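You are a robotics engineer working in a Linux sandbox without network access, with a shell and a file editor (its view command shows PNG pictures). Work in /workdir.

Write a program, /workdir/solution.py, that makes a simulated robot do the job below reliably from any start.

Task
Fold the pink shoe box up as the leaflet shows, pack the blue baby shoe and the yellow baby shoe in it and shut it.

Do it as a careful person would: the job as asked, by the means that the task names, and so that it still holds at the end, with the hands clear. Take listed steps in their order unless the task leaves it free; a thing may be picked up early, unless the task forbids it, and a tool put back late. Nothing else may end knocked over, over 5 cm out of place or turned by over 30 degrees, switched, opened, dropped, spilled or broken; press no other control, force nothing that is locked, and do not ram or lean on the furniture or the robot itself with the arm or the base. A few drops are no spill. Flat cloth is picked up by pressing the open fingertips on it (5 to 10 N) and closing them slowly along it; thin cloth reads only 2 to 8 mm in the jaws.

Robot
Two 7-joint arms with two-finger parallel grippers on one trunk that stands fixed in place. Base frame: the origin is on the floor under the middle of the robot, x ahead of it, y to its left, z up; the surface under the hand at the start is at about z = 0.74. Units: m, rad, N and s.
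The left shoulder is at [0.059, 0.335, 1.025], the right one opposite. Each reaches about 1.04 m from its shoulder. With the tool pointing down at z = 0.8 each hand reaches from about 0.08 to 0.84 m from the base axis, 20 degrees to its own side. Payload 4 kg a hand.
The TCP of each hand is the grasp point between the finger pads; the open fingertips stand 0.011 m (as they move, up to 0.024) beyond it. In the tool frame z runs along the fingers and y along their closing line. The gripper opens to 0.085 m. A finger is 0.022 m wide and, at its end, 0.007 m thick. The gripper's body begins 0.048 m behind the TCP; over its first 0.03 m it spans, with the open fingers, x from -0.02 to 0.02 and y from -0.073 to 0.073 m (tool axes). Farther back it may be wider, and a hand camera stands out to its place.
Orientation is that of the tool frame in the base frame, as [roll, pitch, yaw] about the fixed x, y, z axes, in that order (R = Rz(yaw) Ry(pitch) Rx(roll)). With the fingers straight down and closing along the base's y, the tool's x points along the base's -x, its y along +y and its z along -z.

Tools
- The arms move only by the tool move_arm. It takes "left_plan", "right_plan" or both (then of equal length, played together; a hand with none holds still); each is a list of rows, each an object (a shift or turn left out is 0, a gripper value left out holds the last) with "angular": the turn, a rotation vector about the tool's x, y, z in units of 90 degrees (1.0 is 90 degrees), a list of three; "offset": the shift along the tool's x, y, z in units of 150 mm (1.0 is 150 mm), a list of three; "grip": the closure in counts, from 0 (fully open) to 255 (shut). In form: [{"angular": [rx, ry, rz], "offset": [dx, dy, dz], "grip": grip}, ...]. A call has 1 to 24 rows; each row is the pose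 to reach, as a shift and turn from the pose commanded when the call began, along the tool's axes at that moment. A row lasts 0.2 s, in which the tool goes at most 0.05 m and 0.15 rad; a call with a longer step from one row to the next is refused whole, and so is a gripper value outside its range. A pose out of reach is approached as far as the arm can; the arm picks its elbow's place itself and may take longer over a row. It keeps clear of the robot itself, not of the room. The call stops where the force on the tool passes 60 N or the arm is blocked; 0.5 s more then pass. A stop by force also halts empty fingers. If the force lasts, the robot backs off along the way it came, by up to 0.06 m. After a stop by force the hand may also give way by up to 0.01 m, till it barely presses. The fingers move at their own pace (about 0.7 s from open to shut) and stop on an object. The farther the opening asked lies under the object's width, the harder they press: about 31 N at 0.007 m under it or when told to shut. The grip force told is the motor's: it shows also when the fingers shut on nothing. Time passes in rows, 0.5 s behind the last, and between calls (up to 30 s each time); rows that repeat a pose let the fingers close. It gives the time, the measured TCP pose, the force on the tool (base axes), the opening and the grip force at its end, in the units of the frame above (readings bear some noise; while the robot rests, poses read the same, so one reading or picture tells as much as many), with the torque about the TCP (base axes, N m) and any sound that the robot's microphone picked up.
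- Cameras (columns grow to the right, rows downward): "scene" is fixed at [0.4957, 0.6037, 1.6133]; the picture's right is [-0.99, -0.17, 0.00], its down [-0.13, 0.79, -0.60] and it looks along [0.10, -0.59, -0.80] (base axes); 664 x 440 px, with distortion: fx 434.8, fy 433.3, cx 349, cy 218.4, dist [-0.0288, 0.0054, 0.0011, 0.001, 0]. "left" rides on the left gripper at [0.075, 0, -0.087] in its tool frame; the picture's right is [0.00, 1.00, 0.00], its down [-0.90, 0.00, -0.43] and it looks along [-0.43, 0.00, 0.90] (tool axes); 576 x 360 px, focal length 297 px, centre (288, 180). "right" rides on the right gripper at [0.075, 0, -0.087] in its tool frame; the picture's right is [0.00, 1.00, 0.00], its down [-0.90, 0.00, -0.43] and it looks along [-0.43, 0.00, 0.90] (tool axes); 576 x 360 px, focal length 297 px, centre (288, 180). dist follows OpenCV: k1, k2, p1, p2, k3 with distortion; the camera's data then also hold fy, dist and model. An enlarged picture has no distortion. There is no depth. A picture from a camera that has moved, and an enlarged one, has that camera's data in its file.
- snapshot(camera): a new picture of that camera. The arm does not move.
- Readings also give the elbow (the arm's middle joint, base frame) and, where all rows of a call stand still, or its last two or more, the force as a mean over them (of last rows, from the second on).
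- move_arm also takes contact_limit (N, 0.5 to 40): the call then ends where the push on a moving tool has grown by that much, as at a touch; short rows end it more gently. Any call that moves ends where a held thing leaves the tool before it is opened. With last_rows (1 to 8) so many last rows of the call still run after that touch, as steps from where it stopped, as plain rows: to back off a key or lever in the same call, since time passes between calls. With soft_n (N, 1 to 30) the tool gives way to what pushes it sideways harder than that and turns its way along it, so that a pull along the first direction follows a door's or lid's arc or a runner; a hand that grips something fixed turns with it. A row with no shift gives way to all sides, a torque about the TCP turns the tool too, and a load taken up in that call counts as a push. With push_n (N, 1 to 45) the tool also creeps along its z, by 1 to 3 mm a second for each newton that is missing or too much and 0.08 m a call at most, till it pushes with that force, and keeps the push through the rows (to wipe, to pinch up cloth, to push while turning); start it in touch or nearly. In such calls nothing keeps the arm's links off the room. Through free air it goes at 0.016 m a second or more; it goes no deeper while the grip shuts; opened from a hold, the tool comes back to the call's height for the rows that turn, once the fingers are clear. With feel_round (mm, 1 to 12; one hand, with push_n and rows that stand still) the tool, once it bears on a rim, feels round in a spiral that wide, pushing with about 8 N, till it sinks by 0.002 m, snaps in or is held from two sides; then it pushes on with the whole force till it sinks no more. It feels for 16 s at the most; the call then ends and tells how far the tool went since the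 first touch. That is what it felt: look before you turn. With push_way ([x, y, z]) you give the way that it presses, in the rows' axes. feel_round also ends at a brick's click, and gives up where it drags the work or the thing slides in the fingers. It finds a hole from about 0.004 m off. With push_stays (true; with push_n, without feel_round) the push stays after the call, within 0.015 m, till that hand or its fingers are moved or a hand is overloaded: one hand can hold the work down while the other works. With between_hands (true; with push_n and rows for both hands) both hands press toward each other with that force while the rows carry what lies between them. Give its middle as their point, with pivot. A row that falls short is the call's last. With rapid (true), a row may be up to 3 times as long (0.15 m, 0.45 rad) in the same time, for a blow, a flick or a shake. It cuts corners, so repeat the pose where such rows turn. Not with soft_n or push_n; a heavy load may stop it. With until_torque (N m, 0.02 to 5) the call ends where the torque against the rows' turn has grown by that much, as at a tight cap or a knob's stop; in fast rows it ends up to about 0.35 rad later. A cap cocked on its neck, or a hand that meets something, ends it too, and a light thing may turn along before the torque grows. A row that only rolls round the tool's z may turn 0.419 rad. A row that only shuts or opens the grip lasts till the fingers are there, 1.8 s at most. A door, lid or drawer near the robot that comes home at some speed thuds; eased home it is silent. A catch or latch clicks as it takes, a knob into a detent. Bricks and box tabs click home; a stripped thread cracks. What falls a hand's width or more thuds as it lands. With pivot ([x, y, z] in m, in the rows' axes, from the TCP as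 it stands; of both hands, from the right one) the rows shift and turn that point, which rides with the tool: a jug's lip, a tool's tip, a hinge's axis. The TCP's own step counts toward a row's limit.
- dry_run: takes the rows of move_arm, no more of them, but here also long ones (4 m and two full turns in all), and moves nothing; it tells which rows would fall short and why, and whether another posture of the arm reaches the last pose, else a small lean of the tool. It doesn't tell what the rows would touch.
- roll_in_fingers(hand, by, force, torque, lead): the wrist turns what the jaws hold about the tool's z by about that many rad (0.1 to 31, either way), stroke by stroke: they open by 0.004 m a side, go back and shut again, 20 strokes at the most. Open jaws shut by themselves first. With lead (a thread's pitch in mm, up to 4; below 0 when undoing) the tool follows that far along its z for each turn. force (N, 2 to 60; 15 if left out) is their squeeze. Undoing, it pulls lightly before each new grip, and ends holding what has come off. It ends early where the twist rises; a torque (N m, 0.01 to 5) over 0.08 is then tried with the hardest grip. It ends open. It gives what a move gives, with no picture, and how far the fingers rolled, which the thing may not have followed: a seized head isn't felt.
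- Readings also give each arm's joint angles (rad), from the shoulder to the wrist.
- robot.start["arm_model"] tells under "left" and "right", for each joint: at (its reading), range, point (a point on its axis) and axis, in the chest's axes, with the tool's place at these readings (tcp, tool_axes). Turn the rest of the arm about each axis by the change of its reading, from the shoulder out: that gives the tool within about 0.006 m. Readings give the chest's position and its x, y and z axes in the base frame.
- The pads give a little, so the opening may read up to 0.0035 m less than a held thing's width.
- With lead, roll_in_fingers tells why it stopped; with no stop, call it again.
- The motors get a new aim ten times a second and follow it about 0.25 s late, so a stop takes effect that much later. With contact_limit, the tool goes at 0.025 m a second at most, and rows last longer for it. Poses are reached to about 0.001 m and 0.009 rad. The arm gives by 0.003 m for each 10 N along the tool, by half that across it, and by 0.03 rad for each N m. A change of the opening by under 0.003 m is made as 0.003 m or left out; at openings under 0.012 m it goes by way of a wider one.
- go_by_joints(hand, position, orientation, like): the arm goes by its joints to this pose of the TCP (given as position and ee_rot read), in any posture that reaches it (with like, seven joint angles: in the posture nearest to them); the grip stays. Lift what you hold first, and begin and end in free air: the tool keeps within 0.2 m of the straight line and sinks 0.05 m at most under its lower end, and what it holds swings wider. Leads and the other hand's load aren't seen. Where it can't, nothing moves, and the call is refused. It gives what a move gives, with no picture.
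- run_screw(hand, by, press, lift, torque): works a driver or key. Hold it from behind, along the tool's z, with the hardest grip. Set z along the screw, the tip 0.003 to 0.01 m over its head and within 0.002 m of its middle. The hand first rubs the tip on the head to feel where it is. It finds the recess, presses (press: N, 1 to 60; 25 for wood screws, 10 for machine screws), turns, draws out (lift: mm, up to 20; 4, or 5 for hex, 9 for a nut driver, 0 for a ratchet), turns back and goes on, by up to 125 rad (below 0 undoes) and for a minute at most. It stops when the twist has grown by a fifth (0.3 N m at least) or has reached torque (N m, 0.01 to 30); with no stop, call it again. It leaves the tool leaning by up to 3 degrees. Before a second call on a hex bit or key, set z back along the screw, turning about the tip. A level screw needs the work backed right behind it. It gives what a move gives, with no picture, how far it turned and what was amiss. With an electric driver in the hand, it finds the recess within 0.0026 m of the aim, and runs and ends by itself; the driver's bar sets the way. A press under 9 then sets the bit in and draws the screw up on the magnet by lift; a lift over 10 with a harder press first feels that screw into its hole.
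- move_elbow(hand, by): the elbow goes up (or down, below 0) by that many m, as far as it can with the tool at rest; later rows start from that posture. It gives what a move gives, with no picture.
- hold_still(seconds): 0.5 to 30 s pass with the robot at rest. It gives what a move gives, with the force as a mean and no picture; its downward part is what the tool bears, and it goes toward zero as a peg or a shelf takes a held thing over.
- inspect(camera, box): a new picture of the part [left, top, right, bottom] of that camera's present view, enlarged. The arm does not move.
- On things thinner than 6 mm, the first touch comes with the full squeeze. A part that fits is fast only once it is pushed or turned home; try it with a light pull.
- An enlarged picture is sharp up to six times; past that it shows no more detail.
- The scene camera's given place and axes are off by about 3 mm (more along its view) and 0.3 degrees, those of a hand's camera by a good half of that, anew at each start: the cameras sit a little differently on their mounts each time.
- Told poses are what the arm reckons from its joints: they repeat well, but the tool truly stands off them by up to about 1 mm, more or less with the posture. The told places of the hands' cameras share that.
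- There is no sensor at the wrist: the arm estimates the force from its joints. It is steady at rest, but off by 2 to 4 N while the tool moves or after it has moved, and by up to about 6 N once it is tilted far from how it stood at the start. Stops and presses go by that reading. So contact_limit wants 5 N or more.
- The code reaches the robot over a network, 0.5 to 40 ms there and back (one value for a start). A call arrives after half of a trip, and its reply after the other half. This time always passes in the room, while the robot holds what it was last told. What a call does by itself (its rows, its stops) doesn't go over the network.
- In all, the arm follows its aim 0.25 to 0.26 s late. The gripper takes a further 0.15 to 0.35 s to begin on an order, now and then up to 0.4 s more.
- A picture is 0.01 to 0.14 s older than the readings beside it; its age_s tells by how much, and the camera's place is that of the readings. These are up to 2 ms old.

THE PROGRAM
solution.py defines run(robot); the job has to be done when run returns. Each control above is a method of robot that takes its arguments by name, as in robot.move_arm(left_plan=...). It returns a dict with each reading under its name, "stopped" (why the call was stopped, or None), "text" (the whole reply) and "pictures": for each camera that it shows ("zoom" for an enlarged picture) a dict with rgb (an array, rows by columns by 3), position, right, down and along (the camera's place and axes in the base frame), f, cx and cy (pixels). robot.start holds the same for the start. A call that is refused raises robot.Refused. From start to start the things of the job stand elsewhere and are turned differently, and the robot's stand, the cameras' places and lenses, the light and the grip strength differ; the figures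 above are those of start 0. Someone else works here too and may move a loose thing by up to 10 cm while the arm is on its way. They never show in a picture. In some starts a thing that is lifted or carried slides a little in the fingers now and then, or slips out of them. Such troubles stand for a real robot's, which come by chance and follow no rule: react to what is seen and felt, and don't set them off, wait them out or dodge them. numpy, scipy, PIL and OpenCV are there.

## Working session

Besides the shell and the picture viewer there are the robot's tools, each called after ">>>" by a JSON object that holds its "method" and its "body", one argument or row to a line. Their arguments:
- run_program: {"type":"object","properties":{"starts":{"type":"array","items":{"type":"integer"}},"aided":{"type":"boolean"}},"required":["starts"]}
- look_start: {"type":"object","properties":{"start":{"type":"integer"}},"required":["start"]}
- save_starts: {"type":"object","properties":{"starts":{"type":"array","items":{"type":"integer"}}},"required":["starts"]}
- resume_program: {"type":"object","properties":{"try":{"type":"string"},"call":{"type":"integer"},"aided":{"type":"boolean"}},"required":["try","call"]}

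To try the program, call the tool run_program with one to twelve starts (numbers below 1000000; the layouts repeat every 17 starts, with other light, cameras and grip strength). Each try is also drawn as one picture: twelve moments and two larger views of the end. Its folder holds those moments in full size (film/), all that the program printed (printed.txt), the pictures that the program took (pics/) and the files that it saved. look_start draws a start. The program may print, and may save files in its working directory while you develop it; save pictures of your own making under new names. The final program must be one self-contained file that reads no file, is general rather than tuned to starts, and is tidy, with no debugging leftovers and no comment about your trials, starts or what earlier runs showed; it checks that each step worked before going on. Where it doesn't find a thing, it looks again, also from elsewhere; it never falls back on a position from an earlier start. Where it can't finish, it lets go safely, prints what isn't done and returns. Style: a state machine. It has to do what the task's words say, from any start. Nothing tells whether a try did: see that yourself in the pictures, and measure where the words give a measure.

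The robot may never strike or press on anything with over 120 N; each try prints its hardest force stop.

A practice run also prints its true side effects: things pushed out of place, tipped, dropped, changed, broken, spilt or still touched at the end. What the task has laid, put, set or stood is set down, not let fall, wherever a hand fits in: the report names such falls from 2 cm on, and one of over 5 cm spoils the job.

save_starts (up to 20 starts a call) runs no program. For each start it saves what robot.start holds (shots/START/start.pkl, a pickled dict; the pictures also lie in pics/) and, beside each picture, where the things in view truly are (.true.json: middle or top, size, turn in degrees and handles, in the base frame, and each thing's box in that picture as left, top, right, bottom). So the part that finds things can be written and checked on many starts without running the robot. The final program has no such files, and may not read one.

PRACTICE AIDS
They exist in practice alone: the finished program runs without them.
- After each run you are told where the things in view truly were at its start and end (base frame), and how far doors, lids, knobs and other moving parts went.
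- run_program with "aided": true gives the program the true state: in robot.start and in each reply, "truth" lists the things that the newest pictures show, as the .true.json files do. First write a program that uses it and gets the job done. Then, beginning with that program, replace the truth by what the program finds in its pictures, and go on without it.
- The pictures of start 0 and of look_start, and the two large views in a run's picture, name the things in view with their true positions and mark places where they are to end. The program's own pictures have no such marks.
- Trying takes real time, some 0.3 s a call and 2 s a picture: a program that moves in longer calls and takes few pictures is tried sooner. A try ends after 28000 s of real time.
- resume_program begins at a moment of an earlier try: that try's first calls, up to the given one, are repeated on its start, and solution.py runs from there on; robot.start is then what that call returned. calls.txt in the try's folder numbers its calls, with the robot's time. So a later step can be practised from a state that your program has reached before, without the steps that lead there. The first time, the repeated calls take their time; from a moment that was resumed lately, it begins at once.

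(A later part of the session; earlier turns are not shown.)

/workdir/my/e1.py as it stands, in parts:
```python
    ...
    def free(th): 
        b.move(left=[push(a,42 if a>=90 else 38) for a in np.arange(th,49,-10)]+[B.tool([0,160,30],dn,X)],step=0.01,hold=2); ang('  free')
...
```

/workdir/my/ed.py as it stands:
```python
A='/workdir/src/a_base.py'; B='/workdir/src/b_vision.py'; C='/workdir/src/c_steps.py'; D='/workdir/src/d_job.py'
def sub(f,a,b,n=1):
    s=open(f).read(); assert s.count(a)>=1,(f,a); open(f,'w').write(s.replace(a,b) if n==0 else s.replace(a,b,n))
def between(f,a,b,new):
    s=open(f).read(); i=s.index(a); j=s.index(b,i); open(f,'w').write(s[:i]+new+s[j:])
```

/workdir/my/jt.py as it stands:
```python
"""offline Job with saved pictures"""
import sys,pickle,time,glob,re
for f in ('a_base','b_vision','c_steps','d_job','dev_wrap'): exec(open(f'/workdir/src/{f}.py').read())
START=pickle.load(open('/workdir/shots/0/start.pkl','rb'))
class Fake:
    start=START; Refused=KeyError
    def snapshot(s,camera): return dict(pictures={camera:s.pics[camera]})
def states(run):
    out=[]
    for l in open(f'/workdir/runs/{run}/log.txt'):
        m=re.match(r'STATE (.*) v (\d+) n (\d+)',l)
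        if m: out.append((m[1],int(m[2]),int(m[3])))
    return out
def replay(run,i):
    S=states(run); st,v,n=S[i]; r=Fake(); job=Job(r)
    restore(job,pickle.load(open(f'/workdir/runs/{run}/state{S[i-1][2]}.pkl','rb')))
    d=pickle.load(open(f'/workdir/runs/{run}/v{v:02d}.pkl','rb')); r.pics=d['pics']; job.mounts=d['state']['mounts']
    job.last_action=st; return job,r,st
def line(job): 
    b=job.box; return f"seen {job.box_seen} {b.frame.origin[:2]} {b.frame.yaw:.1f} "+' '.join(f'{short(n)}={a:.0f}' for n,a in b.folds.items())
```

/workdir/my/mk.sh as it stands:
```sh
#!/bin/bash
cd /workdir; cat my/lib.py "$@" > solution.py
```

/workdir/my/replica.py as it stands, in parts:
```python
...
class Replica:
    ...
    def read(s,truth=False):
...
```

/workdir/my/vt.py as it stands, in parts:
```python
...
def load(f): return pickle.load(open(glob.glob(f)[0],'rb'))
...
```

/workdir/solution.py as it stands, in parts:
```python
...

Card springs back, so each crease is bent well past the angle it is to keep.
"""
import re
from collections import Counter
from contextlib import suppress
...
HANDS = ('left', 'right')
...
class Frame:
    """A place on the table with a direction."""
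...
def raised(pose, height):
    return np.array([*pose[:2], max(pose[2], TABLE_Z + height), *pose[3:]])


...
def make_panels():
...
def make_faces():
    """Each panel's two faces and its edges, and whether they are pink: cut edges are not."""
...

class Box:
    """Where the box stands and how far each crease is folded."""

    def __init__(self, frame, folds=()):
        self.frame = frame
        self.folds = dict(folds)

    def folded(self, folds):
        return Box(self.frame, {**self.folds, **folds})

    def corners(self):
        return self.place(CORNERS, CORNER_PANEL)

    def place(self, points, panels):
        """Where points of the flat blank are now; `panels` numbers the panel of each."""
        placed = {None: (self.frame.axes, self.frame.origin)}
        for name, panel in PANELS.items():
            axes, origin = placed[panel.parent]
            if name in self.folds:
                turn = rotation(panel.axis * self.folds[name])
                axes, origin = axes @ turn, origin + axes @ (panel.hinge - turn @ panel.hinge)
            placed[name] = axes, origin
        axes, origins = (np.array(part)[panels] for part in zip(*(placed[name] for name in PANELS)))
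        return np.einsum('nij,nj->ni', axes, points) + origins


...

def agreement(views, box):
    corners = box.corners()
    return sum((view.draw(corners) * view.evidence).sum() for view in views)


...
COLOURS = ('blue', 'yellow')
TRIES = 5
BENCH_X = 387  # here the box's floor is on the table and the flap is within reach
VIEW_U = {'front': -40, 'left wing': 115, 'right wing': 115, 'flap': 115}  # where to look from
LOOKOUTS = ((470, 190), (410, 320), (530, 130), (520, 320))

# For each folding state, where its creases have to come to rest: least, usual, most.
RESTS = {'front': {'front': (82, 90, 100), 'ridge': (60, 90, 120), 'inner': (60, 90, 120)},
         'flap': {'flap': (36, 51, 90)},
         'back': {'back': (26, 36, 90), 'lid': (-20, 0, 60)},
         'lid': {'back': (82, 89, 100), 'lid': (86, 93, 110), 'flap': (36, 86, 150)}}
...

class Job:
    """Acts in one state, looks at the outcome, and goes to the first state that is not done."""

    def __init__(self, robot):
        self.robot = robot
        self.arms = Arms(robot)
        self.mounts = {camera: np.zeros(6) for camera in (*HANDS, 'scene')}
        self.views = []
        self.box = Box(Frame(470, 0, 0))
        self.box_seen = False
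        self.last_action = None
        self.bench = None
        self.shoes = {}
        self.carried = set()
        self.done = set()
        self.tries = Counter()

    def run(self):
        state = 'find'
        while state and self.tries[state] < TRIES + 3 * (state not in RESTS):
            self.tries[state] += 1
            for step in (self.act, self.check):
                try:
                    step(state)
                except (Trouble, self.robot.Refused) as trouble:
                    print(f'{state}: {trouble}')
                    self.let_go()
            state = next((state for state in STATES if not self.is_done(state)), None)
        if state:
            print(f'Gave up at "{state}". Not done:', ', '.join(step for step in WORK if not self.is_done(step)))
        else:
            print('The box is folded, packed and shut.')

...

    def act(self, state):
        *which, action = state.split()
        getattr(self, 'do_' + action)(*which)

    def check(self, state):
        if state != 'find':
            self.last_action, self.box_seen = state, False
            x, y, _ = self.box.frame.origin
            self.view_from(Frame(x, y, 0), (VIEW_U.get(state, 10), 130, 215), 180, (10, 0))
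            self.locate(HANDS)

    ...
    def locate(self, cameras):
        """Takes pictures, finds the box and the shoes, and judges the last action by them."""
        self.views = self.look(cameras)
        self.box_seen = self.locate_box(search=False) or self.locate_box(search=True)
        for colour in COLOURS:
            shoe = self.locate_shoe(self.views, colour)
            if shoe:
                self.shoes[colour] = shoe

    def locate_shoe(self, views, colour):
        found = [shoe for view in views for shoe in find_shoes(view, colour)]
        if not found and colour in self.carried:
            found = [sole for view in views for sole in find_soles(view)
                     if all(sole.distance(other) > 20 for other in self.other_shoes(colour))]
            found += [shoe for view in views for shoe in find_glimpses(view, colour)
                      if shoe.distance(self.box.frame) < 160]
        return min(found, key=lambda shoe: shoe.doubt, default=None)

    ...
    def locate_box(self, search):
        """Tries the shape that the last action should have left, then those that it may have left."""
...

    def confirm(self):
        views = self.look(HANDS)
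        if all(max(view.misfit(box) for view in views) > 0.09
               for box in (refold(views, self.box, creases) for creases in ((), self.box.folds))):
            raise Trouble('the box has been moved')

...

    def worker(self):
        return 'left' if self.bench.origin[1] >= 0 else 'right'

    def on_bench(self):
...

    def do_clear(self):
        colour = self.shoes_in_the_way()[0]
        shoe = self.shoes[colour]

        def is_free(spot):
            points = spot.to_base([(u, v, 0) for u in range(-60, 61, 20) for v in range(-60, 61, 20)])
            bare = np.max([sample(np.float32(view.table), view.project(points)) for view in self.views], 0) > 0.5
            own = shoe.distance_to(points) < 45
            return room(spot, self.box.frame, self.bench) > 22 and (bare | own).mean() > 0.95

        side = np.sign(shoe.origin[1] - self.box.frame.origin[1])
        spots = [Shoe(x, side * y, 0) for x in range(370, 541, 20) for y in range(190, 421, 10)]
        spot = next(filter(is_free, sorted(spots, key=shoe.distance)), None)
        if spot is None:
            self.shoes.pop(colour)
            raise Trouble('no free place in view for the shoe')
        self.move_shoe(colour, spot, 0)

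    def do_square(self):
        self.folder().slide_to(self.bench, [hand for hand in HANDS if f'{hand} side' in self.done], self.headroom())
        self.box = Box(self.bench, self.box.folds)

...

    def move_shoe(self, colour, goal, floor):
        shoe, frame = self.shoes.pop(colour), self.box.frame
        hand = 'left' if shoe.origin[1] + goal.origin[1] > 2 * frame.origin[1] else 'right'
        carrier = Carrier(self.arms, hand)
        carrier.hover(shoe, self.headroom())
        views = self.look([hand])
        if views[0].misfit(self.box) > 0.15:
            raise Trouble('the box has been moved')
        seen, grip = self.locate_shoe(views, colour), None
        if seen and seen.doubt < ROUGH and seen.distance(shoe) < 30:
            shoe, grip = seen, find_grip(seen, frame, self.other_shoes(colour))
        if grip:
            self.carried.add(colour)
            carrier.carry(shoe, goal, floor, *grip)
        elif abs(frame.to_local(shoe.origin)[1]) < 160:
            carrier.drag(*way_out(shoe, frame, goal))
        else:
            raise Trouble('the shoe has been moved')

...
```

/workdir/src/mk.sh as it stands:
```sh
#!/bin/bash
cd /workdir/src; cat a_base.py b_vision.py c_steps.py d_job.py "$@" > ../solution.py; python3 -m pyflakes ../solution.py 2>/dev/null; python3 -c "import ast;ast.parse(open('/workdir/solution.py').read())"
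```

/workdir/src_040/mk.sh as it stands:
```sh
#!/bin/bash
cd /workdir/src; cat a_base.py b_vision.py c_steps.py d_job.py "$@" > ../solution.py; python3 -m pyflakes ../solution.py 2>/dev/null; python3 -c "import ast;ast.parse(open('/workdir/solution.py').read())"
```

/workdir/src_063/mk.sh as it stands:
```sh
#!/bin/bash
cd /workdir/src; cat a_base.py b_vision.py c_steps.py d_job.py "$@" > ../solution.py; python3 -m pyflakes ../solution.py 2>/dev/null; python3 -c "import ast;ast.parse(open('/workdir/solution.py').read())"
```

>>> {"method": "resume_program", "body": {
  "try": "063_start70",
  "call": 219,
  "aided": true
}}

```text
start 70: the program ran to its end; ended at 619 s after 129 calls; force stops 0; side effects: none; picture: runs/067_start70/film.png
truly, at the start (base frame, m): pink shoe box middle [0.393, -0.05, 0.741], turned -82.0 degrees; blue baby shoe middle [0.386, 0.227, 0.755], turned 92.0 degrees; pink shoe box inside top [0.395, -0.049, 0.743], turned -82.0 degrees; yellow baby shoe middle [0.396, -0.303, 0.755], turned 90.0 degrees; pink shoe box right back ear middle [0.51, -0.157, 0.741], turned to 0.0 degrees (shut 90.0, open 0.0); pink shoe box left back ear middle [0.474, 0.087, 0.741], turned to 0.0 degrees (shut 90.0, open 0.0); pink shoe box right side middle [0.411, -0.171, 0.741], turned to 0.0 degrees (shut 90.0, open 0.0); pink shoe box left lid wing middle [0.574, 0.09, 0.741], turned to 0.0 degrees (shut 90.0, open 0.0); pink shoe box right lid wing middle [0.607, -0.132, 0.741], turned to 0.0 degrees (shut 90.0, open 0.0); pink shoe box left side middle [0.375, 0.072, 0.741], turned to 0.0 degrees (shut 90.0, open 0.0); pink shoe box right front ear middle [0.312, -0.186, 0.741], turned to -0.0 degrees (shut 90.0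, open 0.0); pink shoe box back wall middle [0.493, -0.035, 0.741], turned to -0.0 degrees (shut 90.0, open 0.0); pink shoe box lid middle [0.587, -0.021, 0.741], turned to 0.0 degrees (shut 90.0, open 0.0); duster middle [0.514, 0.455, 0.759], its own corners [[0.583, 0.5, 0.741], [0.562, 0.426, 0.758], [0.424, 0.404, 0.741], [0.427, 0.487, 0.751]], 24% lying open; pink shoe box lid flap middle [0.677, -0.008, 0.741], turned to 0.0 degrees (shut 90.0, open 0.0); pink shoe box left front ear middle [0.276, 0.058, 0.741], turned to -0.0 degrees (shut 90.0, open 0.0)
truly, at the end (base frame, m): pink shoe box middle [0.383, -0.031, 0.741], turned -92.0 degrees; pink shoe box inside top [0.385, -0.031, 0.743], turned -92.0 degrees; pink shoe box right lid wing middle [0.384, -0.122, 0.771], turned to 93.6 degrees (shut 90.0, open 0.0); pink shoe box left lid wing middle [0.392, 0.059, 0.771], turned to 94.5 degrees (shut 90.0, open 0.0); pink shoe box right side middle [0.379, -0.128, 0.768], turned to 89.8 degrees (shut 90.0, open 0.0); pink shoe box left side middle [0.387, 0.066, 0.768], turned to 89.8 degrees (shut 90.0, open 0.0); pink shoe box lid middle [0.39, -0.031, 0.791], turned to 94.9 degrees (shut 90.0, open 0.0); pink shoe box wall top middle [0.312, -0.028, 0.794], turned to 91.5 degrees (shut 90.0, open 0.0); pink shoe box back wall middle [0.458, -0.034, 0.768], turned to 87.8 degrees (shut 90.0, open 0.0); pink shoe box inner wall middle [0.316, -0.028, 0.768], turned to 87.7 degrees (shut 90.0, open 0.0); pink shoe box lid flap middle [0.321, -0.028, 0.766], turned to 84.8 degrees (shut 90.0, open 0.0); pink shoe box front wall middle [0.309, -0.028, 0.768], turned to 89.5 degrees (shut 90.0, open 0.0); duster middle [0.514, 0.455, 0.759], its own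 corners [[0.583, 0.5, 0.741], [0.562, 0.426, 0.758], [0.424, 0.404, 0.741], [0.427, 0.487, 0.751]], 24% lying open
truly, parts that move: pink shoe box right back ear turns from 90 (shut) to 0 (open) degrees: 0 at the start, 0 to 90 on the way, 89.5 at the end; pink shoe box left back ear turns from 90 (shut) to 0 (open) degrees: 0 at the start, 0 to 90 on the way, 89.5 at the end; pink shoe box right side turns from 90 (shut) to 0 (open) degrees: 0 at the start, 0 to 89.8 on the way, 89.8 at the end; pink shoe box left lid wing turns from 90 (shut) to 0 (open) degrees: 0 at the start, 0 to 95.6 on the way, 94.5 at the end; pink shoe box right lid wing turns from 90 (shut) to 0 (open) degrees: 0 at the start, 0 to 93.7 on the way, 93.6 at the end; pink shoe box left side turns from 90 (shut) to 0 (open) degrees: 0 at the start, 0 to 89.8 on the way, 89.8 at the end; pink shoe box right front ear turns from 90 (shut) to 0 (open) degrees: -0 at the start, -0 to -0 on the way, -0 at the end; pink shoe box back wall turns from 90 (shut) to 0 (open) degrees: -0 at the start, -0 to 90.5 on the way, 87.8 at the end
lid: the flap lies outside the front wall
lid: the flap lies outside the front wall
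lid: the flap lies outside the front wall
lid: the flap lies outside the front wall
The box is folded, packed and shut.
```

```bash
cd /workdir; awk '/STATE lid v 4/{f=1} f{print}' runs/067_start70/log.txt | cut -c1-150 | head -34
```

```text
STATE lid v 4 n 31 t 441.5 seen True ok False [387.3 -27.6] -2.1 LBE=89 RBE=88 flap=18 back=51 lid=51 b[ 1 42 -8] y[  0 -39   3] mis [0.0, 0.0] agr 67
32 447.4 l q [289.1 -23.9 985.  177.9 -35.    1.3  76. ] give [-0.2  0.5 -1. ] w 76.4 F [-0.4  0.4  1.6] j [ 53  17 -37 112  52  64  65]
32 447.4 r q [519.5 -25.5 985.  177.9  24.   -0.9  84. ] give [ 0.1 -0.3 -0.3] w 84.4 F [-0.4 -0.8  0.1] j [ 17  61 -47  31  23 114 134]
LOOK 5 n 34 misfit before [0.0, 0.0]
35 449.2 l q [289.1 -23.9 773.9 177.9 -35.    1.3  76. ] give [-0.2 -0.  -0.5] w 76.4 F [1.6 2.1 1.7] j [ 65  44 -25 124  85  52  21]
35 449.2 r q [519.5 -25.5 788.2 177.9  24.   -0.9  84. ] give [-0.6 -0.1 -0.2] w 84.4 F [ 0.  -0.8  1.1] j [ 12  70 -44  50  25  89 135]
36 450.1 l q [303.1 -24.5 773.9 177.9 -35.    1.3  76. ] give [-0.2  0.4 -0.8] w 76.4 F [-2.  -0.3  2.7] j [ 63  44 -24 124  86  51  23]
36 450.1 r q [509.5 -25.1 788.2 177.9  24.   -0.9  84. ] give [-0.  -0.1 -0.4] w 84.4 F [ 1.3 -1.6 -0.1] j [ 12  69 -44  54  25  87 133]
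37 451.8 r q [461.8 -23.4 796.8 177.9  24.   -0.9  84. ] give [ 0.7 -0.7  0.8] w 84.4 F [ 1.8 -1.2  0.9] j [ 10  64 -45  66  24  80 129]
38 453.5 r q [398.9 -21.  824.1 177.9  24.   -0.9  84. ] give [ 0.  -0.7 -0.4] w 84.4 F [ 2.1 -1.1  1.2] j [  9  57 -47  79  21  74 123]
39 457.6 r q [432.1 -67.3 809.5  87.9  23.   -0.9  84. ] give [ 0.4 -0.4 -0.1] w 84.4 F [ 0.9 -0.1  0.2] j [ 15  51 -22  80   4  71  53]
40 458.9 r q [426.6 -67.1 805.5  87.9  34.   -1.3  84. ] give [ 0.7 -0.2 -0.5] w 84.7 F [ 1.1 -0.5 -0.1] j [ 14  59 -23  70   1  83  56]
41 461.0 l q [272.1 -23.3 872.3 177.9 -15.    0.6  76. ] give [ 0.1 -0.3 -0.3] w 76.4 F [ 0.6  0.3 -1. ] j [ 35  31 -49 114  50  53  69]
42 464.3 l q [329.1 -25.4 825.3 177.9 -15.    0.6  76. ] give [ 0.2  0.7 -0.4] w 76.4 F [-2.9 -0.4  3.1] j [ 32  38 -43 112  57  48  71]
43 466.0 r q [422.5 -66.9 797.7  87.9  22.   -0.8  84. ] give [ 0.5 -0.5  0.2] w 84.4 F [ 0.5 -0.6 -0.9] j [ 16  51 -22  83   5  67  52]
43 466.0 l q [324.8 -25.3 801.4 177.9 -15.    0.6  76. ] give [ 0.4 -0.4  1.4] w 76.8 F [1.3 3.4 6.3] j [ 35  40 -41 114  61  45  66]
44 467.9 l q [262.1 -22.9 807.3 177.9 -15.    0.6  76. ] give [ 0.2  0.2 -0.7] w 76.4 F [-0.9 -0.7  0.9] j [ 42  37 -41 118  60  45  57]
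45 469.1 r q [420.4 -66.8 790.7  87.9  12.   -0.4  84. ] give [-0.4 -0.1  0.2] w 84.4 F [ 0.6 -0.7  0.7] j [ 19  45 -20  94   8  53  48]
46 470.6 r q [419.6 -66.8 784.9  87.9   4.   -0.1  84. ] give [-0.1 -0.   7.1] w 85.0 F [-0.5 -2.7 15.7] j [ 22  41 -17 100  12  45  43]
47 472.9 l q [262.1 -22.6 865.  178.  -14.9   0.5  85. ] give [-0.4  0.  -0.6] w 85.0 F [-1.8  1.5  1.4] j [ 37  32 -48 115  51  52  67]
48 475.2 r q [419.3 -66.7 865.   87.9   4.8  -0.1  85. ] give [-0.  -0.4 -0.1] w 85.0 F [-0.6 -1.1 -1.3] j [ 21  34 -20  97   9  55  44]
49 476.3 l q [262.1 -22.6 985.  178.  -14.9   0.5  85. ] give [-0.   0.1 -0.4] w 85.0 F [-1.2  1.1  1. ] j [ 28  21 -57 103  36  67  84]
49 476.3 r q [419.3 -66.7 985.   87.9   4.8  -0.1  85. ] give [-0.3 -0.1  0. ] w 85.0 F [ 0.  -1.9 -0.6] j [ 20  25 -22  85   6  74  46]
50 478.4 l q [397.3 102.4 985.  180.   10.    0.    0. ] give [ 0.3  0.6 -0.6] w 0.0 F [-0.7  0.8  0.7] j [ -7  35 -62  85  22  84 124]
50 478.4 r q [ 397.3 -157.6  985.   180.    10.     0.     0. ] give [ 0.4 -0.3 -0.5] w 0.0 F [-1.6 -1.2  0. ] j [-21  50 -91  90  40  94 110]
LOOK 6 n 53 misfit before [0.036, 0.045]
STATE lid v 6 n 53 t 480.7 seen True ok False [388.1 -30. ] -3.0 flap=13 lid=55 b[-1 43 -9] y[  0 -38  -4] mis [0.0, 0.0] agr 62830
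54 486.9 l q [289.9 -24.9 985.  177.  -35.    1.8  76. ] give [-0.2 -0.1 -0.5] w 76.4 F [-1.6  1.5  1. ] j [ 51  17 -39 112  53  64  66]
54 486.9 r q [519.5 -29.9 985.  177.   24.   -1.2  84. ] give [ 0.3 -0.1 -0.5] w 84.4 F [ 0.8 -1.4  0.4] j [ 16  60 -47  32  22 114 133]
LOOK 7 n 56 misfit before [0.0, 0.0]
57 489.4 l q [289.9 -24.9 773.9 177.  -35.    1.8  76. ] give [-0.1  0.2 -0.3] w 76.4 F [-0.3  0.6  2.5] j [ 63  45 -27 125  87  53  21]
57 489.4 r q [519.5 -29.9 788.2 177.   24.   -1.2  84. ] give [0.3 0.4 0.4] w 84.4 F [-0.5 -2.1 -0.2] j [ 12  70 -44  51  25  88 134]
58 491.1 l q [303.9 -25.6 773.9 177.  -35.    1.8  76. ] give [-0.9 -0.3 -0.2] w 76.4 F [-0.8  1.1  1.9] j [ 62  45 -26 124  88  52  23]
58 491.1 r q [509.5 -29.3 788.2 177.   24.   -1.2  84. ] give [ 0.5 -0.1 -0.6] w 84.4 F [-1.  -0.6  0.2] j [ 11  69 -44  54  25  86 133]
```

```bash
cd /workdir; grep STATE runs/067_start70/log.txt | cut -c1-150; grep -E "^(4[1-6]|6[3-8]|8[5-9]|90|10[7-9]|11[0-2]) " runs/067_start70/log.txt | cut -c1-120
```

```text
STATE square v 1 n 4 t 402.0 seen True ok False [390. -28.] -0.7 LS=90 LFE=90 LBE=85 RS=90 RFE=90 RBE=86 front=90 ridge=87 inner=87 LW=96 RW=94 flap=4
STATE find v 2 n 10 t 407.2 seen True ok False [389.9 -27.5] -0.8 RW=92 b[ 3 31  3] y[  3 -38   5] mis [0.0, 0.0] agr 49144
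STATE lid v 4 n 31 t 441.5 seen True ok False [387.3 -27.6] -2.1 LBE=89 RBE=88 flap=18 back=51 lid=51 b[ 1 42 -8] y[  0 -39   3] mis [0.0, 0.0] agr 67
STATE lid v 6 n 53 t 480.7 seen True ok False [388.1 -30. ] -3.0 flap=13 lid=55 b[-1 43 -9] y[  0 -38  -4] mis [0.0, 0.0] agr 62830
STATE lid v 8 n 75 t 521.1 seen True ok False [385.7 -31.6] -4.3 LBE=88 b[-1 43 -9] y[  2 -38  -4] mis [0.0, 0.0] agr 63390
STATE lid v 10 n 97 t 561.6 seen True ok False [383.3 -34.9] -6.1 flap=8 b[-1 43 -9] y[  2 -38  -3] mis [0.0, 0.0] agr 64657
STATE square v 12 n 108 t 577.9 seen True ok False [386.1 -26.8] -0.8 flap=6 b[-1 43 -8] y[  2 -38  -3] mis [0.0, 0.0] agr 66589
STATE lid v 14 n 130 t 619.4 seen True ok True [384.2 -30.4] -2.6 back=89 lid=93 flap=78 LBE=90 RBE=90 LW=88 RW=96 b[-1 47 -6] y[  5 -34  -2] mis [0.0
41 461.0 l q [272.1 -23.3 872.3 177.9 -15.    0.6  76. ] give [ 0.1 -0.3 -0.3] w 76.4 F [ 0.6  0.3 -1. ] j [ 35  31 -49 
42 464.3 l q [329.1 -25.4 825.3 177.9 -15.    0.6  76. ] give [ 0.2  0.7 -0.4] w 76.4 F [-2.9 -0.4  3.1] j [ 32  38 -43 
43 466.0 r q [422.5 -66.9 797.7  87.9  22.   -0.8  84. ] give [ 0.5 -0.5  0.2] w 84.4 F [ 0.5 -0.6 -0.9] j [ 16  51 -22 
43 466.0 l q [324.8 -25.3 801.4 177.9 -15.    0.6  76. ] give [ 0.4 -0.4  1.4] w 76.8 F [1.3 3.4 6.3] j [ 35  40 -41 114
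44 467.9 l q [262.1 -22.9 807.3 177.9 -15.    0.6  76. ] give [ 0.2  0.2 -0.7] w 76.4 F [-0.9 -0.7  0.9] j [ 42  37 -41 
45 469.1 r q [420.4 -66.8 790.7  87.9  12.   -0.4  84. ] give [-0.4 -0.1  0.2] w 84.4 F [ 0.6 -0.7  0.7] j [ 19  45 -20 
46 470.6 r q [419.6 -66.8 784.9  87.9   4.   -0.1  84. ] give [-0.1 -0.   7.1] w 85.0 F [-0.5 -2.7 15.7] j [ 22  41 -17 
63 501.7 l q [273.  -24.  872.3 177.  -15.    0.8  76. ] give [-0.9 -0.1 -0. ] w 76.4 F [-0.2 -0.2  0.3] j [ 34  32 -51 
64 505.0 l q [330.  -27.  825.3 177.  -15.    0.8  76. ] give [-0.6 -0.3  0.1] w 76.4 F [-2.   1.4  0.7] j [ 31  39 -45 
65 506.7 r q [422.7 -69.9 797.7  87.   22.   -1.1  84. ] give [-0.7  0.1  0. ] w 84.4 F [ 0.2 -0.3  1.2] j [ 15  50 -22 
65 506.7 l q [325.6 -26.8 801.4 177.  -15.    0.8  76. ] give [-0.  -0.1  1.2] w 76.8 F [1.  0.8 6.5] j [ 34  41 -42 114
66 508.6 l q [263.  -23.5 807.3 177.  -15.    0.8  76. ] give [-0.6  0.2 -0.3] w 76.4 F [ 0.1 -0.3 -1.3] j [ 41  38 -43 
67 509.7 r q [420.6 -69.8 790.7  87.   12.   -0.6  84. ] give [-0.2  0.4  0.2] w 84.4 F [ 0.3 -0.2  1.3] j [ 19  45 -20 
68 511.3 r q [419.8 -69.7 784.9  87.    4.   -0.2  84. ] give [-0.6  0.3  6.6] w 85.0 F [-2.5 -4.1 15.9] j [ 22  41 -17 
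85 541.4 l q [270.7 -23.  872.3 175.7 -15.    1.1  76. ] give [-0.2  0.6 -0.1] w 76.4 F [-0.6  0.  -0.8] j [ 32  33 -54 
86 545.5 l q [327.6 -27.2 825.3 175.7 -15.    1.1  76. ] give [ 0.1 -0.3  0.1] w 76.4 F [-1.5  0.2  1.6] j [ 30  40 -48 
87 547.2 r q [419.4 -72.2 797.7  85.7  21.9  -1.6  84. ] give [0.  0.  0.1] w 84.4 F [-0.2 -1.1  0. ] j [ 15  50 -22  85
87 547.2 l q [323.3 -26.9 801.4 175.7 -15.    1.1  76. ] give [ 0.4 -0.2  1. ] w 76.8 F [0.9 1.1 8.4] j [ 32  42 -46 114
88 549.1 l q [260.8 -22.2 807.3 175.7 -15.    1.1  76. ] give [0.1 0.1 0.1] w 76.4 F [0.1 0.2 1.3] j [ 39  39 -46 119  6
89 550.2 r q [417.3 -72.  790.7  85.7  12.   -0.9  84. ] give [-0.2  0.2 -0.4] w 84.7 F [ 0.8 -0.7  1.6] j [ 18  44 -20 
90 551.7 r q [416.4 -72.  784.9  85.7   4.   -0.3  84. ] give [-0.5 -0.   6.7] w 85.0 F [-1.  -1.7 14.6] j [ 22  40 -17 
109 580.3 l q [287.8 -25.4 985.  179.2 -35.    0.5  76. ] give [-0.2  0.3 -0.6] w 75.6 F [ 0.5  2.  -0.5] j [ 50  19 -42
109 580.3 r q [517.8 -21.8 985.  179.2  24.   -0.4  84. ] give [ 0.3 -0.1 -0.4] w 83.6 F [ 0.7 -0.9  1.9] j [ 18  61 -49
112 582.2 l q [287.8 -25.4 773.9 179.2 -35.    0.5  76. ] give [ 0.4  0.9 -0.2] w 75.6 F [-1.7 -0.6  1.4] j [ 63  45 -29
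112 582.2 r q [517.8 -21.8 787.9 179.2  24.   -0.4  84. ] give [-0.5 -0.4 -0.3] w 83.6 F [ 0.8 -1.3  0.3] j [ 13  71 -46
```

```bash
cd /workdir; python3 - <<'P'
exec(open('my/ed.py').read())
sub(A,'''Card springs back, so each crease is bent well past the angle it is to keep.
''','''Card springs back, so each crease is bent well past the angle it is to keep.
The lid's wings and flap need the table as a support for that, so they are
creased while the lid still lies flat, just before the back wall is raised.
''')
sub(D,'''        self.box = Box(Frame(470, 0, 0))
''','''        self.box = Box(Frame(0, 0, 0))
''')
sub(D,'''        self.box_seen = self.locate_box(search=False) or self.locate_box(search=True)
''','''        tracked = self.bench is not None and self.locate_box(search=False)
        self.box_seen = tracked or self.locate_box(search=True)
''')
sub(D,'''        while state and self.tries[state] < TRIES + 3 * (state not in RESTS):''','''        while state and self.tries[state] < TRIES:''')
sub(D,'TRIES = 5\n','TRIES = 8\n')
P
cd src; ./mk.sh; awk 'length>120{print FILENAME": "FNR": "length}' ../solution.py; wc ../solution.py; python3 -m pyflakes ../solution.py; sed -n '/^def make_faces/,/^class Box/p' ../solution.py | tail -16
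```

```text
 1304  7534 62000 ../solution.py


PANELS = make_panels()
FACES = make_faces()
CORNERS = np.vstack([corners for _, corners, _ in FACES])
FACE_ENDS = np.cumsum([len(corners) for _, corners, _ in FACES])
CORNER_PANEL = np.array([list(PANELS).index(name) for name, corners, _ in FACES for _ in corners])
FACE_CORNERS = np.split(np.arange(len(CORNERS)), FACE_ENDS[:-1])
MARKS = [(a, b, share) for face, (_, corners, _) in zip(FACE_CORNERS, FACES) if np.ptp(CORNERS[face, 2]) == 0
         for a, b in zip(face, np.roll(face, -1))
         for length in [np.linalg.norm(CORNERS[a] - CORNERS[b])]
         for share in np.arange(2.5, length - 2, 4) / length]
MARK_FROM, MARK_TO, MARK_SHARE = map(np.array, zip(*MARKS))
class Box:
python3.13: No module named pyflakes
```

```bash
cd /workdir; python3 - <<'P'
exec(open('my/ed.py').read())
between(B,'''PANELS = make_panels()''','''class Box:''','''def make_marks():
    """Points along the panels' outlines: the two corners that each lies between, and its share of the way."""
    marks = []
    for face in FACE_CORNERS:
        if np.ptp(CORNERS[face, 2]) == 0:
            for a, b in zip(face, np.roll(face, -1)):
                length = np.linalg.norm(CORNERS[a] - CORNERS[b])
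                marks += [(a, b, along / length) for along in np.arange(2.5, length - 2, 4)]
    return map(np.array, zip(*marks))


PANELS = make_panels()
FACES = make_faces()
CORNERS = np.vstack([corners for _, corners, _ in FACES])
CORNER_PANEL = np.array([list(PANELS).index(name) for name, corners, _ in FACES for _ in corners])
FACE_CORNERS = np.split(np.arange(len(CORNERS)), np.cumsum([len(corners) for _, corners, _ in FACES])[:-1])
MARK_FROM, MARK_TO, MARK_SHARE = make_marks()


''')
between(D,'''
# For each folding state, where''','''class Job:''','''SPRUNG_OPEN = {'back': 52, 'lid': 55, 'flap': 40}  # the folds of a lid that has not stayed shut


def make_rests():
    """For each folding state, where its creases have to come to rest: least, usual, most."""
    rests = {'front': {'front': (82, 90, 100), 'ridge': (60, 90, 120), 'inner': (60, 90, 120)},
             'flap': {'flap': (36, 51, 90)},
             'back': {'back': (26, 36, 90), 'lid': (-20, 0, 60)},
             'lid': {'back': (82, 89, 100), 'lid': (86, 93, 110), 'flap': (36, 86, 150)}}
    for hand in HANDS:
        ears = front_ear, back_ear = f'{hand} front ear', f'{hand} back ear'
        rests[f'{hand} side'] = {f'{hand} side': (78, 85, 105), **dict.fromkeys(ears, (-60, -12, 100))}
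        rests[f'{hand} ears'] = dict.fromkeys(ears, (70, 84, 115))
        rests[f'{hand} wing'] = {f'{hand} wing': (87, 94, 125)}
        rests['front'].update({f'{hand} side': (78, 90, 105), front_ear: (0, 90, 150)})
        rests['lid'][back_ear] = 0, 90, 150
    return rests


RESTS = make_rests()


''')
sub(D,'''LOOKOUTS = ((470, 190), (410, 320), (530, 130), (520, 320))''','''LOOKOUTS = ((470, 190), (410, 320), (530, 130), (520, 320))  # x, y of the hands for one search after another''')
sub(D,'''    def act(self, state):
''','''    def act(self, state):
        """A state's last word names its method, the word before it the side or the colour."""
''')
sub(D,'''    def check(self, state):
''','''    def check(self, state):
        """Looks at the box from above with both hands."""
''')
sub(D,'''    def confirm(self):
''','''    def confirm(self):
        """Makes sure that the box is where it was last seen."""
''')
sub(D,'''    def do_clear(self):
''','''    def do_clear(self):
        """Sets a shoe aside that lies where the card or the fingers will pass."""
''')
sub(D,'''    def do_square(self):
''','''    def do_square(self):
        """Slides the box to the bench, where both hands reach all of it."""
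''')
sub(D,'''    def move_shoe(self, colour, goal, floor):
''','''    def move_shoe(self, colour, goal, floor):
        """Takes a close look at a shoe, then carries it to the goal or, failing a grip, drags it free."""
''')
sub(D,'''    def worker(self):
''','''    def worker(self):
        """The hand that leads in the steps at the middle of the box."""
''')
sub(D,'''    def locate_shoe(self, views, colour):
''','''    def locate_shoe(self, views, colour):
        """The best match for a shoe; one that has been carried may also have tumbled."""
''')
sub(B,'''def agreement(views, box):
''','''def agreement(views, box):
    """Pink pixels less table pixels under the box's picture."""
''')
P
cd src; ./mk.sh; awk 'length>120{print FILENAME": "FNR": "length}' ../solution.py; python3 - <<'P'
import ast,re,collections
s=open('/workdir/solution.py').read(); t=ast.parse(s)
names=[n.name for n in ast.walk(t) if isinstance(n,(ast.FunctionDef,ast.ClassDef))]+[x.id for n in t.body if isinstance(n,ast.Assign) for tg in n.targets for x in ast.walk(tg) if isinstance(x,ast.Name)]
print([n for n in names if len(re.findall(r'\b'+n+r'\b',s))<2])
g={}; exec(s,g); print(g['RESTS']['front'],g['RESTS']['lid'],g['MARK_FROM'].shape)
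h={}; exec(''.join(open(f'/workdir/src_063/{f}.py').read() for f in ('a_base','b_vision','c_steps','d_job')),h)
import numpy as np
print(g['RESTS']==h['RESTS'],[list(g['RESTS'][k])==list(h['RESTS'][k]) for k in h['RESTS']],np.allclose(g['MARK_SHARE'],h['MARK_SHARE']))
P
cat > /tmp/t.py <<'P'
exec(open('/workdir/my/jt.py').read())
for s in range(63,72):
    r=Fake(); job=Job(r); d=pickle.load(open(f'/workdir/runs/063_start{s}/v01.pkl','rb')); r.pics=d['pics']; t=time.time()
    job.locate((*HANDS,'scene')); print(s,line(job),list(job.shoes),round(time.time()-t,1))
P
python3 /tmp/t.py; md5sum ../solution.py
```

```text
['do_find', 'do_clear', 'do_square', 'do_calibrate', 'do_side', 'do_ears', 'do_front', 'do_wing', 'do_flap', 'do_back', 'do_shoe', 'do_lid']
{'front': (82, 90, 100), 'ridge': (60, 90, 120), 'inner': (60, 90, 120), 'left side': (78, 90, 105), 'left front ear': (0, 90, 150), 'right side': (78, 90, 105), 'right front ear': (0, 90, 150)} {'back': (82, 89, 100), 'lid': (86, 93, 110), 'flap': (36, 86, 150), 'left back ear': (0, 90, 150), 'right back ear': (0, 90, 150)} (2842,)
True [True, True, True, True, True, True, True, True, True, True] True
63 seen True [543.7  54.8] -3.7  ['blue', 'yellow'] 3.4
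64 seen True [ 522.5 -116.4] 29.7  ['blue', 'yellow'] 3.7
65 seen True [408.3  32.2] 27.1  ['blue', 'yellow'] 4.4
66 seen True [438.7  17. ] -8.3  ['blue', 'yellow'] 4.2
67 seen True [ 471.7 -106.4] -8.5  ['blue', 'yellow'] 3.3
68 seen True [548.8 -53.6] 38.6  ['blue', 'yellow'] 3.0
69 seen True [515.2  39.8] -24.4  ['blue', 'yellow'] 2.9
70 seen True [394.5 -49.9] 7.8  ['blue', 'yellow'] 3.1
71 seen True [528.7 -21.3] -35.2  ['blue', 'yellow'] 3.3
fa152ba56eccbc7b6e201b8bf7966706  ../solution.py
```

>>> {"method": "run_program", "body": {
  "starts": [72,73,74,75,76,77,78,79,80,81]
}}

```text
start 72: the program ran to its end; ended at 506 s after 287 calls; force stops 0; side effects: none; picture: runs/068_start72/film.png
truly, at the start (base frame, m): pink shoe box middle [0.392, 0.0, 0.741], turned -102.0 degrees; blue baby shoe middle [0.35, 0.251, 0.755], turned -110.0 degrees; pink shoe box inside top [0.394, -0.001, 0.743], turned -102.0 degrees; yellow baby shoe middle [0.431, -0.234, 0.755], turned 122.0 degrees; pink shoe box left side middle [0.418, 0.12, 0.741], turned to 0.0 degrees (shut 90.0, open 0.0); pink shoe box left back ear middle [0.516, 0.099, 0.741], turned to 0.0 degrees (shut 90.0, open 0.0); pink shoe box left front ear middle [0.32, 0.141, 0.741], turned to -0.0 degrees (shut 90.0, open 0.0); pink shoe box right back ear middle [0.464, -0.142, 0.741], turned to 0.0 degrees (shut 90.0, open 0.0); pink shoe box left lid wing middle [0.611, 0.067, 0.741], turned to 0.0 degrees (shut 90.0, open 0.0); pink shoe box right side middle [0.366, -0.121, 0.741], turned to 0.0 degrees (shut 90.0, open 0.0); pink shoe box right lid wing middle [0.564, -0.152, 0.741], turned to 0.0 degrees (shut 90.0, open 0.0); pink shoe box back wall middle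 [0.491, -0.022, 0.741], turned to -0.0 degrees (shut 90.0, open 0.0); pink shoe box right front ear middle [0.269, -0.1, 0.741], turned to -0.0 degrees (shut 90.0, open 0.0); pink shoe box lid middle [0.584, -0.042, 0.741], turned to 0.0 degrees (shut 90.0, open 0.0); duster middle [0.514, 0.555, 0.759], its own corners [[0.583, 0.6, 0.741], [0.562, 0.526, 0.758], [0.424, 0.504, 0.741], [0.427, 0.586, 0.751]], 24% lying open; pink shoe box front wall middle [0.294, 0.021, 0.741], turned to -0.0 degrees (shut 90.0, open 0.0)
truly, at the end (base frame, m): pink shoe box middle [0.391, 0.012, 0.741], turned -89.0 degrees; pink shoe box inside top [0.393, 0.012, 0.743], turned -89.0 degrees; pink shoe box right lid wing middle [0.398, -0.078, 0.771], turned to 94.5 degrees (shut 90.0, open 0.0); pink shoe box left lid wing middle [0.394, 0.103, 0.771], turned to 93.2 degrees (shut 90.0, open 0.0); pink shoe box right side middle [0.393, -0.084, 0.768], turned to 89.7 degrees (shut 90.0, open 0.0); pink shoe box left side middle [0.389, 0.109, 0.768], turned to 89.7 degrees (shut 90.0, open 0.0); pink shoe box lid middle [0.398, 0.012, 0.791], turned to 94.9 degrees (shut 90.0, open 0.0); pink shoe box wall top middle [0.32, 0.011, 0.794], turned to 91.0 degrees (shut 90.0, open 0.0); pink shoe box back wall middle [0.466, 0.014, 0.768], turned to 87.8 degrees (shut 90.0, open 0.0); pink shoe box inner wall middle [0.324, 0.011, 0.768], turned to 88.2 degrees (shut 90.0, open 0.0); pink shoe box lid flap middle [0.328, 0.011, 0.766], turned to 84.8 degrees (shut 90.0, open 0.0); pink shoe box front wall middle [0.317, 0.011, 0.768], turned to 89.5 degrees (shut 90.0, open 0.0)
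truly, parts that move: pink shoe box left side turns from 90 (shut) to 0 (open) degrees: 0 at the start, 0 to 146.8 on the way, 89.7 at the end; pink shoe box left back ear turns from 90 (shut) to 0 (open) degrees: 0 at the start, -27.9 to 147.5 on the way, 89.5 at the end; pink shoe box left front ear turns from 90 (shut) to 0 (open) degrees: -0 at the start, -27.9 to 146.2 on the way, 89.6 at the end; pink shoe box right back ear turns from 90 (shut) to 0 (open) degrees: 0 at the start, -30.8 to 146.4 on the way, 89.5 at the end; pink shoe box left lid wing turns from 90 (shut) to 0 (open) degrees: 0 at the start, 0 to 161.3 on the way, 93.2 at the end; pink shoe box right side turns from 90 (shut) to 0 (open) degrees: 0 at the start, 0 to 147.6 on the way, 89.7 at the end; pink shoe box right lid wing turns from 90 (shut) to 0 (open) degrees: 0 at the start, 0 to 162.4 on the way, 94.5 at the end; pink shoe box back wall turns from 90 (shut) to 0 (open) degrees: -0 at the start, -0.2 to 90.5 on the way, 87.8 at the end
flap: the box has been moved
flap: the box has been moved
flap: the box has been moved
flap: the box has been moved
The box is folded, packed and shut.

start 73: the program ran to its end; ended at 500 s after 280 calls; force stops 0; side effects: none; picture: runs/068_start73/film.png
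truly, at the start (base frame, m): pink shoe box middle [0.457, 0.133, 0.741], turned -97.0 degrees; blue baby shoe middle [0.501, 0.353, 0.755], turned -149.0 degrees; pink shoe box inside top [0.459, 0.133, 0.743], turned -97.0 degrees; yellow baby shoe middle [0.498, -0.263, 0.755], turned -58.0 degrees; pink shoe box right side middle [0.441, 0.011, 0.741], turned to -0.0 degrees (shut 90.0, open 0.0); pink shoe box right back ear middle [0.54, -0.002, 0.741], turned to 0.0 degrees (shut 90.0, open 0.0); pink shoe box right front ear middle [0.342, 0.024, 0.741], turned to -0.0 degrees (shut 90.0, open 0.0); pink shoe box right lid wing middle [0.641, -0.003, 0.741], turned to 0.0 degrees (shut 90.0, open 0.0); pink shoe box back wall middle [0.557, 0.12, 0.741], turned to -0.0 degrees (shut 90.0, open 0.0); pink shoe box front wall middle [0.357, 0.146, 0.741], turned to -0.0 degrees (shut 90.0, open 0.0); pink shoe box left side middle [0.473, 0.255, 0.741], turned to -0.0 degrees (shut 90.0, open 0.0); pink shoe box left back ear middle [0.572, 0.242, 0.741], turned to 0.0 degrees (shut 90.0, open 0.0); pink shoe box wall top middle [0.327, 0.15, 0.741], turned to -0.0 degrees (shut 90.0, open 0.0); pink shoe box lid middle [0.652, 0.108, 0.741], turned to 0.0 degrees (shut 90.0, open 0.0); pink shoe box left front ear middle [0.373, 0.268, 0.741], turned to -0.0 degrees (shut 90.0, open 0.0); pink shoe box inner wall middle [0.298, 0.154, 0.741], turned to -0.0 degrees (shut 90.0, open 0.0)
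truly, at the end (base frame, m): pink shoe box middle [0.392, -0.001, 0.741], turned -88.0 degrees; pink shoe box inside top [0.393, -0.001, 0.743], turned -88.0 degrees; pink shoe box right lid wing middle [0.399, -0.092, 0.771], turned to 94.8 degrees (shut 90.0, open 0.0); pink shoe box left lid wing middle [0.394, 0.089, 0.771], turned to 93.5 degrees (shut 90.0, open 0.0); pink shoe box right side middle [0.394, -0.098, 0.768], turned to 89.7 degrees (shut 90.0, open 0.0); pink shoe box left side middle [0.389, 0.095, 0.768], turned to 89.7 degrees (shut 90.0, open 0.0); pink shoe box lid middle [0.399, -0.001, 0.791], turned to 94.9 degrees (shut 90.0, open 0.0); pink shoe box right back ear middle [0.465, -0.067, 0.768], turned to 89.5 degrees (shut 90.0, open 0.0); pink shoe box wall top middle [0.321, -0.004, 0.794], turned to 91.0 degrees (shut 90.0, open 0.0); pink shoe box back wall middle [0.467, 0.001, 0.768], turned to 87.8 degrees (shut 90.0, open 0.0); pink shoe box inner wall middle [0.324, -0.003, 0.768], turned to 88.3 degrees (shut 90.0, open 0.0); pink shoe box lid flap middle [0.329, -0.003, 0.766], turned to 84.8 degrees (shut 90.0, open 0.0); pink shoe box front wall middle [0.317, -0.004, 0.768], turned to 89.5 degrees (shut 90.0, open 0.0)
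truly, parts that move: pink shoe box right side turns from 90 (shut) to 0 (open) degrees: -0 at the start, -0 to 148.5 on the way, 89.7 at the end; pink shoe box right back ear turns from 90 (shut) to 0 (open) degrees: 0 at the start, -34.8 to 146.6 on the way, 89.5 at the end; pink shoe box right front ear turns from 90 (shut) to 0 (open) degrees: -0 at the start, -34.9 to 145 on the way, 89.6 at the end; pink shoe box right lid wing turns from 90 (shut) to 0 (open) degrees: 0 at the start, 0 to 163.4 on the way, 94.8 at the end; pink shoe box back wall turns from 90 (shut) to 0 (open) degrees: -0 at the start, -0.1 to 90.5 on the way, 87.8 at the end; pink shoe box front wall turns from 90 (shut) to 0 (open) degrees: -0 at the start, -0 to 90.5 on the way, 89.5 at the end; pink shoe box left side turns from 90 (shut) to 0 (open) degrees: -0 at the start, -0 to 146.9 on the way, 89.7 at the end; pink shoe box left back ear turns from 90 (shut) to 0 (open) degrees: 0 at the start, -27.9 to 148 on the way, 89.5 at the end
blue shoe: stopped in row 13 (left hand): the held thing left the tool; the commanded pose is now the measured one
yellow shoe: stopped in row 6 (right hand): the held thing left the tool; the commanded pose is now the measured one
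The box is folded, packed and shut.

start 74: the program ran to its end; ended at 430 s after 232 calls; force stops 0; side effects: none; picture: runs/068_start74/film.png
truly, at the start (base frame, m): pink shoe box middle [0.378, -0.062, 0.741], turned -107.0 degrees; blue baby shoe middle [0.371, 0.266, 0.755], turned -139.0 degrees; pink shoe box inside top [0.38, -0.062, 0.743], turned -107.0 degrees; yellow baby shoe middle [0.407, -0.352, 0.755], turned -42.0 degrees; pink shoe box left back ear middle [0.509, 0.028, 0.741], turned to 0.0 degrees (shut 90.0, open 0.0); pink shoe box left lid wing middle [0.601, -0.011, 0.741], turned to 0.0 degrees (shut 90.0, open 0.0); pink shoe box left side middle [0.413, 0.056, 0.741], turned to 0.0 degrees (shut 90.0, open 0.0); pink shoe box right back ear middle [0.439, -0.208, 0.741], turned to 0.0 degrees (shut 90.0, open 0.0); pink shoe box right lid wing middle [0.537, -0.226, 0.741], turned to 0.0 degrees (shut 90.0, open 0.0); pink shoe box back wall middle [0.475, -0.09, 0.741], turned to -0.0 degrees (shut 90.0, open 0.0); pink shoe box right side middle [0.343, -0.18, 0.741], turned to 0.0 degrees (shut 90.0, open 0.0); pink shoe box lid middle [0.566, -0.118, 0.741], turned to -0.0 degrees (shut 90.0, open 0.0); pink shoe box left front ear middle [0.317, 0.085, 0.741], turned to -0.0 degrees (shut 90.0, open 0.0); pink shoe box lid flap middle [0.653, -0.144, 0.741], turned to 0.0 degrees (shut 90.0, open 0.0); pink shoe box front wall middle [0.282, -0.033, 0.741], turned to -0.0 degrees (shut 90.0, open 0.0); pink shoe box right front ear middle [0.247, -0.151, 0.741], turned to -0.0 degrees (shut 90.0, open 0.0)
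truly, at the end (base frame, m): pink shoe box inside top [0.39, -0.001, 0.743], turned -89.0 degrees; pink shoe box right lid wing middle [0.395, -0.091, 0.771], turned to 94.2 degrees (shut 90.0, open 0.0); pink shoe box left lid wing middle [0.391, 0.09, 0.771], turned to 93.6 degrees (shut 90.0, open 0.0); pink shoe box right side middle [0.391, -0.097, 0.768], turned to 89.7 degrees (shut 90.0, open 0.0); pink shoe box left side middle [0.386, 0.096, 0.768], turned to 89.7 degrees (shut 90.0, open 0.0); pink shoe box lid middle [0.395, 0.0, 0.791], turned to 94.9 degrees (shut 90.0, open 0.0); pink shoe box wall top middle [0.317, -0.002, 0.794], turned to 93.7 degrees (shut 90.0, open 0.0); pink shoe box back wall middle [0.463, 0.001, 0.768], turned to 87.8 degrees (shut 90.0, open 0.0); pink shoe box inner wall middle [0.321, -0.002, 0.768], turned to 85.6 degrees (shut 90.0, open 0.0); pink shoe box lid flap middle [0.326, -0.002, 0.766], turned to 84.8 degrees (shut 90.0, open 0.0); pink shoe box front wall middle [0.314, -0.002, 0.768], turned to 89.5 degrees (shut 90.0, open 0.0)
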